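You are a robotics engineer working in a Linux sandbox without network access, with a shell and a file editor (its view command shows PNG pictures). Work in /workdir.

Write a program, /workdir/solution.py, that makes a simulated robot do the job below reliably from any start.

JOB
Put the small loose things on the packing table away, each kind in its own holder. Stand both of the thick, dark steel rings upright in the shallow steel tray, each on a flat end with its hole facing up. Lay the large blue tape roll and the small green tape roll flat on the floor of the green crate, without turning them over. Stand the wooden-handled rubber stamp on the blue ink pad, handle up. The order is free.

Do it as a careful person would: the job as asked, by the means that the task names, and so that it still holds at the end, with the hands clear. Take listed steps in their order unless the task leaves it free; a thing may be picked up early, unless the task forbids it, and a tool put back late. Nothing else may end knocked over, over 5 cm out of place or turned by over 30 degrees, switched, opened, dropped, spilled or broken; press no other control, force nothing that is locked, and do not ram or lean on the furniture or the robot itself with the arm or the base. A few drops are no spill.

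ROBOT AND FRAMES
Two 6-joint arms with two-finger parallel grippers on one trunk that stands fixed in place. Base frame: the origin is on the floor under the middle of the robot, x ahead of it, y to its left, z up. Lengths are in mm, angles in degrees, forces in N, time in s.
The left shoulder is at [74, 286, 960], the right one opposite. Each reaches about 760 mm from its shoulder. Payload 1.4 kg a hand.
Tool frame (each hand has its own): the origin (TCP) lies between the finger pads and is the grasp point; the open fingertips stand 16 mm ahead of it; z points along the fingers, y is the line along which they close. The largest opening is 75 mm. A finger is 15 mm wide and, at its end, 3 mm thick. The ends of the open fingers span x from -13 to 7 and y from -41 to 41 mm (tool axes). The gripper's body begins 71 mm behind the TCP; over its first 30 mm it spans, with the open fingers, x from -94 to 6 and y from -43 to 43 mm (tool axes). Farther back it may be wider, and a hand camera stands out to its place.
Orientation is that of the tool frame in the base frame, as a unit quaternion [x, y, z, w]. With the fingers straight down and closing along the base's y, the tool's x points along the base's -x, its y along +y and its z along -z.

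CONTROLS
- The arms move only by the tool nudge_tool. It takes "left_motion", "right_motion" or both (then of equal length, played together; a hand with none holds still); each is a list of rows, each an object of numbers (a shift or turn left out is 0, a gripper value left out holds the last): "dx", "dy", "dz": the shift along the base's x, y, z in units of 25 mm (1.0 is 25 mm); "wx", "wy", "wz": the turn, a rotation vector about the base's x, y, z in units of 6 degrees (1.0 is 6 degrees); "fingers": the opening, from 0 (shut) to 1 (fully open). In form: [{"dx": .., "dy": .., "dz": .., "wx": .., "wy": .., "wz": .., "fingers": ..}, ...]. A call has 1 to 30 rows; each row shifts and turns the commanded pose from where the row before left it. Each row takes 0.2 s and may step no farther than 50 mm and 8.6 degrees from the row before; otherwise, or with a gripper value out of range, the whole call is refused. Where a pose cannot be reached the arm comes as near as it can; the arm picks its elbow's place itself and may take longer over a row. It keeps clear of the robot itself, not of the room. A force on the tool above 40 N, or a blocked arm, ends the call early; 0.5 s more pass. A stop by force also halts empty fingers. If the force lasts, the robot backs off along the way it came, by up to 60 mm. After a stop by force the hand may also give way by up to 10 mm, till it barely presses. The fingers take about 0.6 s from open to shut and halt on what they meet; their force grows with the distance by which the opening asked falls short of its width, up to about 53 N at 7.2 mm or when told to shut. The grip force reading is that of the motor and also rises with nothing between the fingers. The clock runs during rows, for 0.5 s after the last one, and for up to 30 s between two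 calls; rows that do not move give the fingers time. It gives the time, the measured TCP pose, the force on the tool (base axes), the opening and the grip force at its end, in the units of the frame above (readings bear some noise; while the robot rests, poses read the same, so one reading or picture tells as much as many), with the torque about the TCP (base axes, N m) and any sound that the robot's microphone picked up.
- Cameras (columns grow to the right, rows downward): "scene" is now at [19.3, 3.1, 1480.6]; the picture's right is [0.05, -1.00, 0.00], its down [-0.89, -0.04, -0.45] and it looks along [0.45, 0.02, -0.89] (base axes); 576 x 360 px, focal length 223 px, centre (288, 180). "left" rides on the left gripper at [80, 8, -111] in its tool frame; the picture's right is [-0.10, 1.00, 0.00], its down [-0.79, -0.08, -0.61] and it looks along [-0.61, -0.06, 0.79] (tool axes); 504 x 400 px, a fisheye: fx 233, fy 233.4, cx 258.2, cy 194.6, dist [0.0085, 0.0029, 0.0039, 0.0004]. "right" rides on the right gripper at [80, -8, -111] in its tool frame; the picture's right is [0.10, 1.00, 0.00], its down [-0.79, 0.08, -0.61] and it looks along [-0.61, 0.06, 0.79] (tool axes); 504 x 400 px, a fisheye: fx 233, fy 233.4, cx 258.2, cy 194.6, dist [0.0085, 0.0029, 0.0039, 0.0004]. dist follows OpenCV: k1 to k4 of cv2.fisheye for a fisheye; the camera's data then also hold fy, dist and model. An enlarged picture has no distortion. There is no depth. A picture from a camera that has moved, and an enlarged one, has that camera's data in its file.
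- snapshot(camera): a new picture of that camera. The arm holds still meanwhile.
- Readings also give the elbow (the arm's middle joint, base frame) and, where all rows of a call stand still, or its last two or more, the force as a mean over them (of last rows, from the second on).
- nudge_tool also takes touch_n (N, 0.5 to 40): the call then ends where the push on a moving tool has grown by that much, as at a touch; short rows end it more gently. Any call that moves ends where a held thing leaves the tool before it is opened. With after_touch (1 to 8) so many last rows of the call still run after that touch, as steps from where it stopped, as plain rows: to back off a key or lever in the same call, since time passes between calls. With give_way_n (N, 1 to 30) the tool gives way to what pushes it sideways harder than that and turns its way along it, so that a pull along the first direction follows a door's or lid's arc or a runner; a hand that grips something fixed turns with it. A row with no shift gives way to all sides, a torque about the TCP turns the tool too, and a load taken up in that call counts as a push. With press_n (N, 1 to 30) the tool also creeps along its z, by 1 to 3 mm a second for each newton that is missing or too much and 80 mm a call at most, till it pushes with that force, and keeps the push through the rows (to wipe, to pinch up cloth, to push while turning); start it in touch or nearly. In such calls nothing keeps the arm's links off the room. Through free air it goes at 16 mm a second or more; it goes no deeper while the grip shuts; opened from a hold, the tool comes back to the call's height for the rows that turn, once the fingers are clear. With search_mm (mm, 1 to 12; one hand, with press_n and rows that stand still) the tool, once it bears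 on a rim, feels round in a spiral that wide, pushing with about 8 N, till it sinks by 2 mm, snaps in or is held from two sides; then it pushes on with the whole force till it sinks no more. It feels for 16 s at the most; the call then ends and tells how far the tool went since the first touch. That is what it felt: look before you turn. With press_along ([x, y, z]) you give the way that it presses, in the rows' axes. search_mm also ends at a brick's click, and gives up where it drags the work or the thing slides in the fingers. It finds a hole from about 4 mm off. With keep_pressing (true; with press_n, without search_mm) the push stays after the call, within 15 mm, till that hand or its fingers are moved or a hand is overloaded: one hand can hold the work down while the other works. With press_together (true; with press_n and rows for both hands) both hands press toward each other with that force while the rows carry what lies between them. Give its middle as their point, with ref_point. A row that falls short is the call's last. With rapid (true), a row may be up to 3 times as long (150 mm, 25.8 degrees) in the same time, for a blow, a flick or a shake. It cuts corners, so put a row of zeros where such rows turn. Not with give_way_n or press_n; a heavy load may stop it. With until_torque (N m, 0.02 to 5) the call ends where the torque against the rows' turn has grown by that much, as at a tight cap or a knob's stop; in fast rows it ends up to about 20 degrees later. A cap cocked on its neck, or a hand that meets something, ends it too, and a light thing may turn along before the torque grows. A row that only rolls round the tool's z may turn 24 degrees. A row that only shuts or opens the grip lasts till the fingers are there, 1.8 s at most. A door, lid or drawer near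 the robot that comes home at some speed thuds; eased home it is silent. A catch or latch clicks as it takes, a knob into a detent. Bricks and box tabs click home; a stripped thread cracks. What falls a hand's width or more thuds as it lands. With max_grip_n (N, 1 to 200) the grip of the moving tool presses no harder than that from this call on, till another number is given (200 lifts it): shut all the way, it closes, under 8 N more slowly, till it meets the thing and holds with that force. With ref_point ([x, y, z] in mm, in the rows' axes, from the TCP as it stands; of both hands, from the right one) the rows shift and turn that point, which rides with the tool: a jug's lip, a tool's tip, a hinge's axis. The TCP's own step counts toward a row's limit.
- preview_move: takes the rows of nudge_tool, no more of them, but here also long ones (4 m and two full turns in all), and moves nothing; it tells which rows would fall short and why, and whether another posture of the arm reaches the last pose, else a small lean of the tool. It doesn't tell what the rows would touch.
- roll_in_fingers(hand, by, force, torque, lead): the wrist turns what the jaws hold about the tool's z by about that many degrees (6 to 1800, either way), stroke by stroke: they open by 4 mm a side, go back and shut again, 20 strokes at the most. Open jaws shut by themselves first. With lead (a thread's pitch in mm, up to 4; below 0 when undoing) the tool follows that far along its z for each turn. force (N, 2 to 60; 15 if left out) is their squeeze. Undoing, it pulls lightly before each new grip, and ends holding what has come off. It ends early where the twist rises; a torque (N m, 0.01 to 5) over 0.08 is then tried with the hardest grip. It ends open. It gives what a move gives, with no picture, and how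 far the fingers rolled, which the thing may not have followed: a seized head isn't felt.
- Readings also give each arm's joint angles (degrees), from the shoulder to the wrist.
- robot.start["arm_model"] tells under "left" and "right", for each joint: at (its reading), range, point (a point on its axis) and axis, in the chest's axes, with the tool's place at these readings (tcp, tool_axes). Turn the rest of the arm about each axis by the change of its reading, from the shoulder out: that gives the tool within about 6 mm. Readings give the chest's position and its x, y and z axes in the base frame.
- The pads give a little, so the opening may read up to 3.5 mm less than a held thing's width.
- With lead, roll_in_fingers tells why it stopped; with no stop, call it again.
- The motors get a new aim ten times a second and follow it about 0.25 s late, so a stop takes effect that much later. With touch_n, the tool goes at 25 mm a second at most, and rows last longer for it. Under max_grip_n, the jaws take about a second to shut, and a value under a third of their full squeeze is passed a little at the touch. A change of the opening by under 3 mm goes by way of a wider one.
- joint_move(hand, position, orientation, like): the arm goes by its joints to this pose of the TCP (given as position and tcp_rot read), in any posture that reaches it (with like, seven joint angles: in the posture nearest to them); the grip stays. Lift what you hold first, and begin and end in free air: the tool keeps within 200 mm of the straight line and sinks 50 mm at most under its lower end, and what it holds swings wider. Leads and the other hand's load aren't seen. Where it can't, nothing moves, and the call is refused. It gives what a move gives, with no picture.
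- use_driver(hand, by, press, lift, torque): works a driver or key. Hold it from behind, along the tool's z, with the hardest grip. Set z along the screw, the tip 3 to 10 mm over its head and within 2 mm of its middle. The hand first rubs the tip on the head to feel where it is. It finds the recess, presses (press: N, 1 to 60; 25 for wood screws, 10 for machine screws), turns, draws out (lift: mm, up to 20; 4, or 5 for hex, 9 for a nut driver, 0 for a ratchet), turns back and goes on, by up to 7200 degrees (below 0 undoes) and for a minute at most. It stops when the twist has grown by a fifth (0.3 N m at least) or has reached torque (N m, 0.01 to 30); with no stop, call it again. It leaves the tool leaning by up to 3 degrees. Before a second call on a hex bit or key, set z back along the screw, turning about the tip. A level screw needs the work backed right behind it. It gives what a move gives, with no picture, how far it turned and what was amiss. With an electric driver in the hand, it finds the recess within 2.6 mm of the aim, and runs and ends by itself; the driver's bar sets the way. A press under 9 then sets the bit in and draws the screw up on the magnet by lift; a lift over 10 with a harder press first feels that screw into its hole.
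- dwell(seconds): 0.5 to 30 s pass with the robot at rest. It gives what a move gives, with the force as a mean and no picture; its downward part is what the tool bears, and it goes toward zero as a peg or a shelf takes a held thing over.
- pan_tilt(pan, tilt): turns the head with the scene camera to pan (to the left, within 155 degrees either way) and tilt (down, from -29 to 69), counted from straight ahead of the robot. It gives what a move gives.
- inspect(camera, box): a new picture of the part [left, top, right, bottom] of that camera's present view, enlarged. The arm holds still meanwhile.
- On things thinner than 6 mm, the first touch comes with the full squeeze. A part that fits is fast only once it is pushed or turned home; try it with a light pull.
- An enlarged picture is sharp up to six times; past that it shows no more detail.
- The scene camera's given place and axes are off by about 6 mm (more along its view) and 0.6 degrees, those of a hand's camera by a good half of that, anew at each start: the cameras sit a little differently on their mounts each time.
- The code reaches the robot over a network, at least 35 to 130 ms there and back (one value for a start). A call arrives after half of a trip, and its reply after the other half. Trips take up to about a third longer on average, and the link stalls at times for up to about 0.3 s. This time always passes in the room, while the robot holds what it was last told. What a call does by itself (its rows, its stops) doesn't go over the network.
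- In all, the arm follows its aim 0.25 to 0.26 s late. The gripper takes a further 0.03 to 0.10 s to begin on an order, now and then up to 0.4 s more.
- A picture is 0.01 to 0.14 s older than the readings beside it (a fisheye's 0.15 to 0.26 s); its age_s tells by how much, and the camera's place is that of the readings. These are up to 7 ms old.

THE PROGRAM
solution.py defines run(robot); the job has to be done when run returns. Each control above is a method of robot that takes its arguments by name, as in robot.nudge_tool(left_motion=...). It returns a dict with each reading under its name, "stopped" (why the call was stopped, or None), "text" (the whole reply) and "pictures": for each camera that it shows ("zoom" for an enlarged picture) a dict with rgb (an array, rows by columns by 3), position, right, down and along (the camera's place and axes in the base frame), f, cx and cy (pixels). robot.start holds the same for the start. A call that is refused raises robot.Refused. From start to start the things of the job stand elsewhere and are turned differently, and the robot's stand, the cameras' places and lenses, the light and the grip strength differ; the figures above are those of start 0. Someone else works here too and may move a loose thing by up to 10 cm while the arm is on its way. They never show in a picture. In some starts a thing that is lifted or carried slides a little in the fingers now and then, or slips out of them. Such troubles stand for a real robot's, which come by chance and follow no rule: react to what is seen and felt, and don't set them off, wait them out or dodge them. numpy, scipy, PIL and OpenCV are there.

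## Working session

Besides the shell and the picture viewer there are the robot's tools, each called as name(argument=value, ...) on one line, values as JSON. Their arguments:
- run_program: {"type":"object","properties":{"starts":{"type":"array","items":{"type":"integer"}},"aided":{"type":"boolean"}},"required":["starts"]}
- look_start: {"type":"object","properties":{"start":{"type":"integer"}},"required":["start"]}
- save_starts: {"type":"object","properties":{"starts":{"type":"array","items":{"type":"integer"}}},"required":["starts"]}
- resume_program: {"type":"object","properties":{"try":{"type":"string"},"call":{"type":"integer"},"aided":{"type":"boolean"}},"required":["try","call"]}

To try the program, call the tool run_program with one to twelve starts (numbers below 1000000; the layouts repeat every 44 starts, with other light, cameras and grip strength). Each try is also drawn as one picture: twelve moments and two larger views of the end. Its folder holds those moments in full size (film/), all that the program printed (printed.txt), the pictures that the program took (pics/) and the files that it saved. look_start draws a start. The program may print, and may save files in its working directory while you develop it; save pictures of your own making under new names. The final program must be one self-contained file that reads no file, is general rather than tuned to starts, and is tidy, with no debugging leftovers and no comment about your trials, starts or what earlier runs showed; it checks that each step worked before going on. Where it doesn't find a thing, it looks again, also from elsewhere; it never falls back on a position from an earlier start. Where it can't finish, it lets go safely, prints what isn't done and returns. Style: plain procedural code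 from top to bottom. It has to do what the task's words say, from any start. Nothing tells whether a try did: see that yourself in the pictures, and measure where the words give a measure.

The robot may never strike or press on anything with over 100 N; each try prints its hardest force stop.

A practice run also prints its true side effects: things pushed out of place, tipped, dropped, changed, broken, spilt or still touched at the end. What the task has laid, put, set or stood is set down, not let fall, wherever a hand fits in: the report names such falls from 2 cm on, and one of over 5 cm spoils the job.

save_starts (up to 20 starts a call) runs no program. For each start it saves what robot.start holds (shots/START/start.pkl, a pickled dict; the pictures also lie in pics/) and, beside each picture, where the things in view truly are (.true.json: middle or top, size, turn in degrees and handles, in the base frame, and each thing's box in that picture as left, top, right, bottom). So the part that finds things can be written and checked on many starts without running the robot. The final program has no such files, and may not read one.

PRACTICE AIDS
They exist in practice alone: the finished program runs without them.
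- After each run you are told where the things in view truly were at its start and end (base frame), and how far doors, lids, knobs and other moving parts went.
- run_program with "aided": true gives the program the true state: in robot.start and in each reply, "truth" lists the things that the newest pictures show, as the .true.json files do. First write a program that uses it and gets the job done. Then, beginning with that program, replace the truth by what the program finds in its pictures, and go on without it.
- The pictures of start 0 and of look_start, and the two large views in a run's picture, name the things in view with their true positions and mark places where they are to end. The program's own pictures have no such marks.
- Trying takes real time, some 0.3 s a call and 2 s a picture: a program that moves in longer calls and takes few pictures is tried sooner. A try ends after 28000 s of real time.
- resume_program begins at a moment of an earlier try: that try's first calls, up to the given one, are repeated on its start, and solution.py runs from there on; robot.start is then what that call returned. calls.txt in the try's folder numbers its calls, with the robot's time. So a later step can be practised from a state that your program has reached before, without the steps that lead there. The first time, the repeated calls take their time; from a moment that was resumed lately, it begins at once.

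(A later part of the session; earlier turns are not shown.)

View /workdir/tmp/g.png

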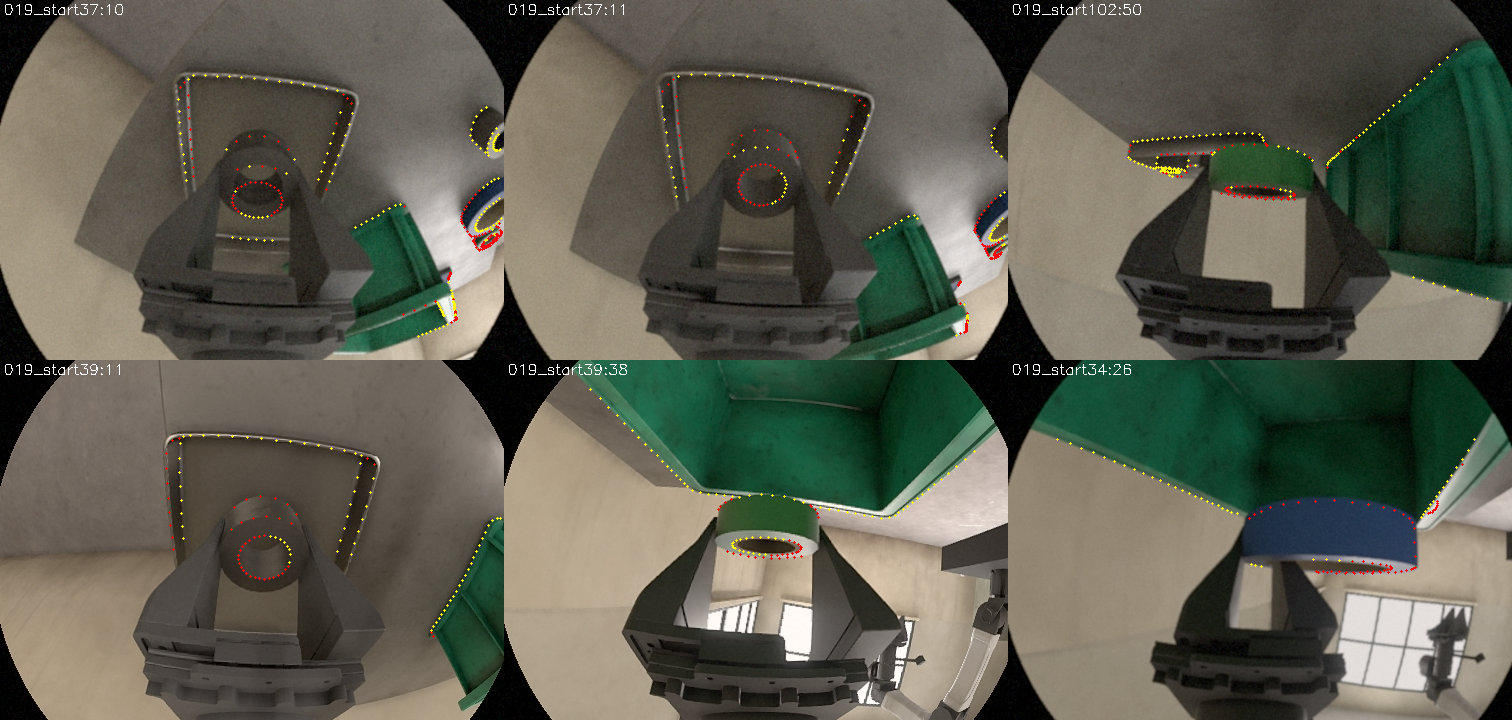

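```bash
cd /workdir && cat src/a_head.py src/b_vision.py
```

```text
"""Put the steel rings, the tape rolls and the rubber stamp away.

The head camera maps the table. Each hand picture is then matched to that map, which
corrects both the map and a running estimate of the arm's own errors. Grips and
set-downs are chosen by trying many hand poses against the reach and the obstacles.
Lengths are in mm, angles in degrees, and poses are 4 x 4 matrices.
"""
import cv2
import numpy as np
from scipy.spatial.transform import Rotation
import pickle, time  #DBG
np.set_printoptions(precision=1, suppress=True, linewidth=200)  #DBG

TABLE = 750.0

# Half length, half width, corner radius and height of each kind of thing.
SHAPES = {
    'bush': (24, 24, 24, 30),
    'blue': (56, 56, 56, 25),
    'green': (31, 31, 31, 19),
    'stamp': (31, 16, 3, 78),
    'pad': (55, 72, 2, 16),
    'tray': (100, 65, 7, 25),
    'crate': (150, 103, 16, 130),
}
NAMES = {'bush': 'steel ring', 'blue': 'blue tape roll', 'green': 'green tape roll',
         'stamp': 'rubber stamp', 'pad': 'ink pad', 'tray': 'steel tray', 'crate': 'crate'}
COUNTS = {'crate': 1, 'pad': 1, 'tray': 1, 'blue': 1, 'green': 1, 'stamp': 1, 'bush': 2}
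RINGS = ('bush', 'blue', 'green')
HOLDERS = {'stamp': 'pad', 'bush': 'tray', 'blue': 'crate', 'green': 'crate'}
WALLS = {'tray': 4, 'crate': 18}
KNOB_HEIGHT, KNOB_RADIUS = 61.5, 15.5
# Middle (along y), half length, half width and height of each holder's floor.
FLOORS = {'pad': (-36, 50, 31, 14), 'tray': (0, 95, 60, 3), 'crate': (0, 132, 84, 9)}


class Setback(Exception):
    """A step did not work out, and the job has to be planned again."""


# ---------------------------------------------------------------- geometry

def unit(vectors):
    return vectors / (np.linalg.norm(vectors, axis=-1, keepdims=True) + 1e-12)


def shift(x=0.0, y=0.0, z=0.0):
    place = np.stack(np.broadcast_arrays(x, y, z), -1)
    pose = np.tile(np.eye(4), place.shape[:-1] + (1, 1))
    pose[..., :3, 3] = place
    return pose


def spin(vectors):
    vectors = np.asarray(vectors, float)
    pose = np.tile(np.eye(4), vectors.shape[:-1] + (1, 1))
    turns = Rotation.from_rotvec(np.radians(vectors.reshape(-1, 3))).as_matrix()
    pose[..., :3, :3] = turns.reshape(vectors.shape + (3,))
    return pose


def turn(axis, angles):
    return spin(np.multiply.outer(angles, np.eye(3)['xyz'.index(axis)]))


def twist(change):
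    """The pose for a shift and a rotation vector."""
    return shift(*change[:3]) @ spin(change[3:])


def untwist(pose):
    return np.r_[pose[:3, 3], np.degrees(Rotation.from_matrix(pose[:3, :3]).as_rotvec())]


def between(first, second):
    """The second pose as seen from the first."""
    return np.linalg.inv(first) @ second


def apply(pose, points):
    return points @ pose[..., :3, :3].swapaxes(-1, -2) + pose[..., None, :3, 3]


def localise(pose, points):
    return (points - pose[:3, 3]) @ pose[:3, :3]


def distance(first, second):
    return np.linalg.norm(first[..., :3, 3] - second[..., :3, 3], axis=-1)


def heading(pose):
    return np.degrees(np.arctan2(pose[1, 0], pose[0, 0]))


def lean(pose):
    return np.degrees(np.arccos(np.clip(pose[2, 2], -1, 1)))


def grid(*axes):
    return np.stack(np.meshgrid(*axes, indexing='ij'), -1).reshape(-1, len(axes))


def circle(radius, z, count=48):
    angles = (np.arange(count) + 0.5) * 2 * np.pi / count
    return np.c_[radius * np.cos(angles), radius * np.sin(angles), np.full(count, z)]


def slab(half_length, half_width, radius, *heights):
    """Points round a rectangle with rounded corners, at each of the heights."""
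    corners = np.vstack([circle(radius, z, 16) for z in heights])
    return corners + np.sign(corners) * [half_length - radius, half_width - radius, 0]


def footprint_gap(kind, points):
    """Level distance of points, given in a thing's frame, from its outline."""
    half_length, half_width, radius, _ = SHAPES[kind]
    x = abs(points[..., 0]) - half_length + radius
    y = abs(points[..., 1]) - half_width + radius
    return np.hypot(np.maximum(x, 0), np.maximum(y, 0)) + np.minimum(np.maximum(x, y), 0) - radius


def surface_gap(thing, points):
    """Distance of points from a thing; tray and crate count as walls only."""
    points = localise(thing['pose'], points)
    side = footprint_gap(thing['kind'], points)
    if thing['kind'] in WALLS:
        side = np.maximum(side, -side - WALLS[thing['kind']])
    above = points[..., 2] - SHAPES[thing['kind']][3]
    return (np.hypot(np.maximum(side, 0), np.maximum(above, 0))
            + np.minimum(np.maximum(side, above), 0))


def floor_gap(holder, points):
    """How far points lie inside the edge of a holder's floor."""
    middle, half_length, half_width, _ = FLOORS[holder['kind']]
    points = localise(holder['pose'], points)
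    return np.minimum(half_length - abs(points[..., 0]), half_width - abs(points[..., 1] - middle))


def rest_pose(kind, pose, things):
    """The pose made level, on the table or on the floor of the holder beneath it."""
    height = TABLE
    for holder in things:
        if kind in HOLDERS and holder['kind'] in FLOORS and floor_gap(holder, pose[:3, 3]) > 0:
            height = TABLE + FLOORS[holder['kind']][3]
    return shift(pose[0, 3], pose[1, 3], height) @ turn('z', heading(pose))


# ---------------------------------------------------------------- what things look like

BLUE, GREEN, LIME, WOOD, LIGHT = range(5)
CHANNELS = np.array([[-1.0, -1.0, 2.0], [-3.3, 3.3, 0.0], [1.0, 2.5, -3.5],
                     [2.8, 0.0, -2.8], [1.5, 1.5, 1.5]], np.float32)
COLOURS = {'blue': BLUE, 'pad': BLUE, 'green': GREEN, 'crate': GREEN, 'stamp': WOOD}
GOOD_MATCH = 0.45


def pierces(eye, points, half_length, half_width, bottom, top):
    """Whether the sight lines from the eye to the points pass through a box."""
    rays = np.where(abs(points - eye) < 1e-6, 1e-6, points - eye)
    low = ([-half_length, -half_width, bottom] - eye) / rays
    high = ([half_length, half_width, top] - eye) / rays
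    enter, leave = np.minimum(low, high).max(-1), np.maximum(low, high).min(-1)
    return (enter < leave) & (leave > 0) & (enter < 1)


def crosses(eye, points, half_length, half_width, z):
    """Whether the sight lines through the points cross a level rectangle."""
    rise = np.minimum(points[:, 2:] - eye[2], -1e-6)
    hits = eye + (points - eye) * (z - eye[2]) / rise
    return (abs(hits[:, :2]) < [half_length, half_width]).all(1)


def grazes(eye, points, z, radius):
    """Whether the sight lines through the points pass a ball on the thing's axis."""
    return np.linalg.norm(np.cross(unit(points - eye), [0, 0, z] - eye), axis=-1) < radius


def view_axes(eye, point):
    ahead = unit(point - eye)
    across = unit(np.cross([0.6, 0.8, 0.01], ahead))
    return np.array([across, np.cross(ahead, across), ahead])


def outline(points, eye, count, channel, sign, keep=None):
    """Edge points, their directions and their channel, round a convex body seen from eye.

    The sign tells whether the channel is higher (1) or lower (-1) inside the outline.
    """
    seen = (points - eye) @ view_axes(eye, points.mean(0)).T
    flat = (1000 * seen[:, :2] / np.maximum(seen[:, 2:], 1)).astype(np.float32)
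    hull = cv2.convexHull(flat, returnPoints=False)[:, 0]
    loop = points[np.r_[hull, hull[0]]]
    length = np.r_[0, np.cumsum(np.linalg.norm(np.diff(loop, axis=0), axis=1))]
    stops = np.add.outer([0, -0.3, 0.3], (np.arange(count) + 0.5) / count * length[-1])
    here, behind, ahead = np.stack([np.interp(stops, length, axis) for axis in loop.T], -1)
    kept = np.ones(count, bool) if keep is None else keep(here)
    return here[kept], sign * unit(ahead - behind)[kept], np.full(kept.sum(), channel)


def bush_edges(eye):
    top = circle(24, 30)
    return [outline(circle(13.7, 30), eye, 32, LIGHT, -1),
            outline(top, eye, 24, LIGHT, 1,
                    lambda p: ((eye - p) * p)[:, :2].sum(1) > 2.4 * eye[2]),
            outline(np.vstack([top, circle(24, 0)]), eye, 24, LIGHT, -1,
                    lambda p: p[:, 2] < 27)]


def blue_edges(eye):
    return [outline(np.vstack([circle(56, 0), circle(56, 25)]), eye, 48, BLUE, 1),
            outline(circle(41.4, 25), eye, 40, BLUE, -1)]


def green_edges(eye):
    return [outline(np.vstack([circle(31, 0), circle(31, 19)]), eye, 40, LIME, 1),
            outline(circle(20.7, 19), eye, 32, GREEN, -1)]


def stamp_edges(eye):
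    knob = np.array([0, 0, KNOB_HEIGHT])
    sine = min(KNOB_RADIUS / np.linalg.norm(knob - eye), 0.9)
    ball = knob + circle(KNOB_RADIUS * np.sqrt(1 - sine ** 2), -KNOB_RADIUS * sine) @ view_axes(eye, knob)
    block = np.vstack([slab(30.6, 14.5, 3, 6.1, 16.3), slab(28.6, 12.5, 3, 18.3)])

    def free_of_neck(points):
        return ~np.any([grazes(eye, points, z, 10) for z in (25, 33, 42)], 0)

    def free_of_handle(points):
        return free_of_neck(points) & ~grazes(eye, points, knob[2], 19)

    return [outline(ball, eye, 32, WOOD, 1,
                    lambda p: free_of_neck(p) & ~pierces(eye, 3 * p - 2 * eye, 33, 18, 0, 23)),
            outline(block, eye, 48, WOOD, 1, lambda p: free_of_handle(p) & (p[:, 2] > 7)),
            outline(block, eye, 48, LIGHT, 1, lambda p: free_of_handle(p) & (p[:, 2] <= 7))]


def pad_edges(eye):
    felt = np.array([0, FLOORS['pad'][0], 0])
    return [outline(slab(50.5, 31.4, 1, 13.6) + felt, eye, 56, BLUE, 1,
                    lambda p: crosses(eye - felt, p - felt, 53.5, 34.5, 16)),
            outline(slab(55, 72, 2, 0, 8), eye, 32, LIGHT, -1, lambda p: p[:, 1] > 5)]


def tray_edges(eye):
    return [outline(slab(99, 64, 7, 0, 25), eye, 72, LIGHT, -1),
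            outline(slab(96, 62, 5, 5), eye, 60, LIGHT, 1,
                    lambda p: crosses(eye, p, 97, 62, 25)),
            outline(slab(99, 64, 6, 23), eye, 60, LIGHT, 1,
                    lambda p: crosses(eye, p, 92, 57, 3))]


def crate_edges(eye):
    outside = eye[2] > 160 or footprint_gap('crate', eye) > 30
    return [outline(slab(150, 102.7, 16, 116.5, 128.4), eye, 110, GREEN, 1,
                    lambda p: outside & ~pierces(eye, 5 * p - 4 * eye, 147, 100, 0, 110)),
            outline(slab(142.5, 95.2, 14, 1.8, 8), eye, 110, GREEN, 1,
                    lambda p: outside & ~pierces(eye, 5 * p - 4 * eye, 152, 105, 20, 132)),
            outline(slab(133.7, 84.5, 8, 128.3), eye, 70, LIGHT, -1,
                    lambda p: (eye[2] > 170) & crosses(eye, p, 133, 85, 113))]


def finger_edges(eye):
    """The outline of the wide open fingers, in the tool frame."""
    inner = np.array([[-8, 37.5, 12], [-18, 37.5, 0], [-25.5, 37.5, -12], [-33, 37.5, -24]])
    outer = np.array([[7, 56.7, -40], [7, 49.9, -24], [7, 44.4, -10], [7, 42.3, 2], [7, 40.3, 13]])
    parts = []
    for side in (1, -1):
        for line in (inner, outer):
            stops = np.linspace(0, len(line) - 1, 16)
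            points = np.stack([np.interp(stops, range(len(line)), axis) for axis in line.T], -1)
            points[:, 1] *= side
            parts.append((points, side * unit(np.gradient(points, axis=0)), np.full(16, LIGHT)))
    return parts


EDGES = {'bush': bush_edges, 'blue': blue_edges, 'green': green_edges, 'stamp': stamp_edges,
         'pad': pad_edges, 'tray': tray_edges, 'crate': crate_edges, 'fingers': finger_edges}


def edges_of(kind, pose, eye):
    parts = EDGES[kind](localise(pose, eye))
    points, directions, channels = (np.concatenate(part) for part in zip(*parts))
    return apply(pose, points), directions @ pose[:3, :3].T, channels


def hides(thing, eye, points):
    eye, points = localise(thing['pose'], eye), localise(thing['pose'], points)
    half_length, half_width, radius, height = SHAPES[thing['kind']]
    if thing['kind'] in RINGS:
        return np.any([pierces(eye, points, a * radius, b * radius, 0, height)
                       for a, b in ((1, 0.45), (0.8, 0.8), (0.45, 1))], 0)
    if thing['kind'] == 'stamp':
        return (pierces(eye, points, half_length, half_width, 0, 19)
                | pierces(eye, points, 15, 15, 0, height))
    wall = WALLS.get(thing['kind'], 0)
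    within = (footprint_gap(thing['kind'], points) < -wall) | (points[:, 2] > height)
    through = crosses(eye, points, half_length - wall, half_width - wall, min(height, eye[2]))
    return pierces(eye, points, half_length, half_width, 0, height) & ~(within & through)


# ---------------------------------------------------------------- measuring in pictures

def make_view(picture, pose):
    rgb = cv2.GaussianBlur(picture['rgb'].astype(np.float32), (0, 0), 0.7)
    brightness = cv2.GaussianBlur(rgb.mean(2), (0, 0), 14) + 10
    return {'maps': np.ascontiguousarray((rgb @ CHANNELS.T).transpose(2, 0, 1) / brightness),
            'rgb': picture['rgb'],  #DBG
            'blind': np.zeros(brightness.shape, np.uint8),
            'pose': pose,
            'focal': np.array([picture['f'], picture.get('fy', picture['f'])]),
            'centre': np.array([picture['cx'], picture['cy']]) - 0.5,
            'fisheye': picture.get('dist')}


def pixels(view, points):
    """Where points, given in the camera's frame, appear in the picture."""
    if view['fisheye'] is None:
        scale = 1 / np.maximum(points[..., 2], 1e-3)
    else:
        radius = np.hypot(points[..., 0], points[..., 1]) + 1e-9
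        angle = np.arctan2(radius, points[..., 2])
        scale = angle * np.polyval(np.r_[view['fisheye'][::-1], 1], angle ** 2) / radius
    return view['centre'] + view['focal'] * points[..., :2] * scale[..., None]


def project(view, points):
    return pixels(view, localise(view['pose'], points))


def edge_normals(view, points, directions):
    spots = project(view, points)
    along = unit(project(view, points + directions) - spots)
    return spots, np.c_[-along[:, 1], along[:, 0]]


def sample(maps, channels, spots):
    _, height, width = maps.shape
    x = np.clip(spots[..., 0], 0, width - 1).astype(np.float32)
    y = (np.clip(spots[..., 1], 0, height - 1) + channels * height).astype(np.float32)
    return cv2.remap(maps.reshape(-1, width), x, y, cv2.INTER_LINEAR)


def in_sight(view, spots):
    height, width = view['blind'].shape
    x = np.clip(spots[..., 0], 0, width - 1).astype(int)
    y = np.clip(spots[..., 1], 0, height - 1).astype(int)
    return (x > 2) & (x < width - 3) & (y > 2) & (y < height - 3) & (view['blind'][y, x] == 0)


def contrast(view, channels, spots, normals, width):
    """How well the picture shows edges within width pixels of the spots."""
    step = (sample(view['maps'], channels, spots + width * normals)
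            - sample(view['maps'], channels, spots - width * normals))
    return np.clip(step, -0.5, 1) * in_sight(view, spots)


def visible_edges(view, things, others):
    """The edges that should show, the index of the thing of each, and each thing's share."""
    eye = view['pose'][:3, 3]
    parts, shares = [(np.zeros((0, 3)), np.zeros((0, 3)), np.zeros(0, int), np.zeros(0, int))], []
    for index, thing in enumerate(things):
        points, directions, channels = edges_of(thing['kind'], thing['pose'], eye)
        shows = in_sight(view, project(view, points))
        for other in things + others:
            if other is not thing and shows.any():
                shows &= ~hides(other, eye, points)
        parts.append((points[shows], directions[shows], channels[shows], np.full(shows.sum(), index)))
        shares.append(shows.sum() / max(len(shows), 1))
    return [np.concatenate(part) for part in zip(*parts)] + [shares]


def nearest_edges(view, channels, spots, normals, reach):
    """Offset along the normal and strength of the best edge within reach of each spot."""
    steps = np.arange(-reach - 1.5, reach + 1.6, 0.5)
    profile = sample(view['maps'], channels[:, None], spots[:, None] + steps[:, None] * normals[:, None])
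    slope, steps = profile[:, 4:] - profile[:, :-4], steps[2:-2]
    best = np.clip((slope * (1 - 0.3 * (steps / reach) ** 2)).argmax(1), 1, len(steps) - 2)
    before, peak, after = (slope[np.arange(len(best)), best + k] for k in (-1, 0, 1))
    fraction = (before - after) / np.minimum(2 * (before - 2 * peak + after), -1e-6)
    return steps[best] + 0.5 * np.clip(fraction, -1, 1), peak


def spread(*deviations):
    return np.diag(np.square(np.array(deviations, float)))


FIXED = spread(*[0.001] * 6)
STANDING = spread(3, 3, 0.3, 0.1, 0.1, 2)
ROUGHLY_PLACED = spread(10, 10, 0.3, 0.1, 0.1, 8)
FREE = spread(6, 6, 6, 8, 8, 8)


def fit(view, camera_doubt, things, doubts, others=(), start=None):
    """Move the camera and the things, within their covariances, onto the picture's edges.

    Gives the camera's change and what doubt remains of it, and copies of the things with
    their new poses, the share of their edges in sight and the share of those that match.
    """
    camera, poses = view['pose'], [thing['pose'] for thing in things]
    view, things = dict(view), [dict(thing) for thing in things]
    prior = np.zeros((6 + 6 * len(things),) * 2)
    for index, doubt in enumerate([camera_doubt] + doubts):
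        prior[6 * index:6 * index + 6, 6 * index:6 * index + 6] = np.linalg.inv(doubt)
    state = np.zeros(len(prior)) if start is None else np.r_[start, np.zeros(6 * len(things))]
    information, matches, owners = prior, np.zeros(0), np.zeros(0)
    for reach in (10, 8, 6, 4, 3, 2, 2):
        view['pose'] = camera @ twist(state[:6])
        points, directions, channels, owners, shares = visible_edges(view, things, list(others))
        if not len(points):
            matches = np.zeros(0)
            break
        spots, normals = edge_normals(view, points, directions)
        errors, strengths = nearest_edges(view, channels, spots, normals, reach)
        slopes = np.stack([((project(view, points + axis) - spots) * normals).sum(1)
                           for axis in np.eye(3)], -1)
        jacobian = np.zeros((len(points), len(prior)))
        for index, pose in enumerate([view['pose']] + [thing['pose'] for thing in things]):
            sign = (owners == index - 1) if index else -np.ones(len(points))
            local = sign[:, None] * slopes @ pose[:3, :3]
            levers = np.radians(np.cross(localise(pose, points), local))
            jacobian[:, 6 * index:6 * index + 6] = np.c_[local, levers]
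        step = np.zeros(len(prior))
        for _ in range(4):
            misfit = (errors - jacobian @ step) / (0.4 * reach)
            weights = np.clip(strengths / 0.6, 0, 1) ** 2 / (1 + misfit ** 2) ** 2 / 3
            information = jacobian.T @ (weights[:, None] * jacobian) + prior
            step = np.linalg.solve(information, jacobian.T @ (weights * errors) - prior @ state)
        state += step
        for thing, pose, change in zip(things, poses, state[6:].reshape(-1, 6)):
            thing['pose'] = pose @ twist(change)
        matches = (strengths > 0.25) & (abs(errors) < 1.2)
    for index, thing in enumerate(things):
        thing['share'] = shares[index]
        thing['match'] = matches[owners == index].sum() / max((owners == index).sum(), 12)
    return state[:6], np.linalg.inv(information)[:6, :6], things


def rough_aim(view, things, others, span):
    """The turn of the camera, within span degrees, that best lines the things up."""
    points, directions, channels, _, _ = visible_edges(view, things, list(others))
    if len(points) < 20:
        return np.zeros(6)
    points, directions, channels = points[::2], directions[::2], channels[::2]
    steps = np.arange(-np.ceil(span), span + 1)
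    turns = grid(steps, steps, 2 * np.arange(-(span // 2), span // 2 + 1))
    spots = pixels(view, localise(view['pose'], points) @ spin(turns)[:, :3, :3])
    scores = contrast(view, channels, spots, edge_normals(view, points, directions)[1], 3)
    return np.r_[0, 0, 0, turns[scores.mean(1).argmax()]]


def candidates(view, kind, middle, span):
    """Likely poses of a thing within span of a point, the best first."""
    eye = view['pose'][:3, 3]
    step = {'crate': 8, 'tray': 6}.get(kind, 4)
    turns = {'crate': range(0, 180, 5), 'tray': range(0, 180, 5), 'pad': range(0, 360, 10),
             'stamp': range(0, 180, 15)}.get(kind, [0])
    block = np.clip(0.2 * (eye[2] - middle[2]), 40, 120)
    inner = np.arange(-block / 2, block / 2, step)
    shifts = grid(inner, inner, [0])
    blocks = [np.arange(-(reach // block + 1), reach // block + 2) * block for reach in span]
    usual = np.median(view['maps'][:, ::4, ::4], (1, 2))
    found = []
    for centre in middle + grid(*blocks, [0]):
        spots = project(view, centre + shifts + [0, 0, 14])
        shows = in_sight(view, spots)
        if kind in COLOURS:
            shows &= sample(view['maps'], COLOURS[kind], spots[None])[0] > usual[COLOURS[kind]] + 0.7
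        if not shows.any():
            continue
        width = max(1.5, 0.8 * step * view['focal'][0] / np.linalg.norm(centre - eye))
        for pose in shift(*centre) @ turn('z', turns):
            points, directions, channels = edges_of(kind, pose, eye)
            if len(points) < 20:
                continue
            some = np.linspace(0, len(points) - 1, 40).astype(int)
            normals = edge_normals(view, points[some], directions[some])[1]
            spots = project(view, points[some] + shifts[:, None])
            scores = contrast(view, channels[some], spots, normals, width).mean(1)
            for _ in range(2):
                best = scores.argmax()
                found.append((scores[best], shift(*shifts[best]) @ pose))
                scores[np.linalg.norm(shifts - shifts[best], axis=1) < 30] = -1
    distinct = []
    for _, pose in sorted(found, key=lambda entry: -entry[0])[:200]:
        if all(distance(pose, other) > 15 for other in distinct):
            distinct.append(pose)
    return distinct[:6]


def detect(view, kind, middle, span, others):
    """Search the picture for a thing that is none of the others; None if it isn't there."""
    best, best_score = None, 0
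    for pose in candidates(view, kind, middle, span):
        thing = {'kind': kind, 'pose': rest_pose(kind, pose, others)}
        for _ in range(2):
            thing, = fit(view, FIXED, [thing], [ROUGHLY_PLACED], others)[2]
        gaps = [surface_gap(other, thing['pose'][:3, 3]) for other in others
                if other['kind'] != 'pad']
        score = thing['match'] * np.sqrt(thing['share'])
        if view.get('verbose'): print('   cand', kind, thing['pose'][:3, 3], round(thing['match'], 2), round(thing['share'], 2))  #DBG
        if (min(gaps, default=99) > 8 and thing['share'] > 0.3
                and thing['match'] > GOOD_MATCH and score > best_score):
            best, best_score = thing, score
    return best
```

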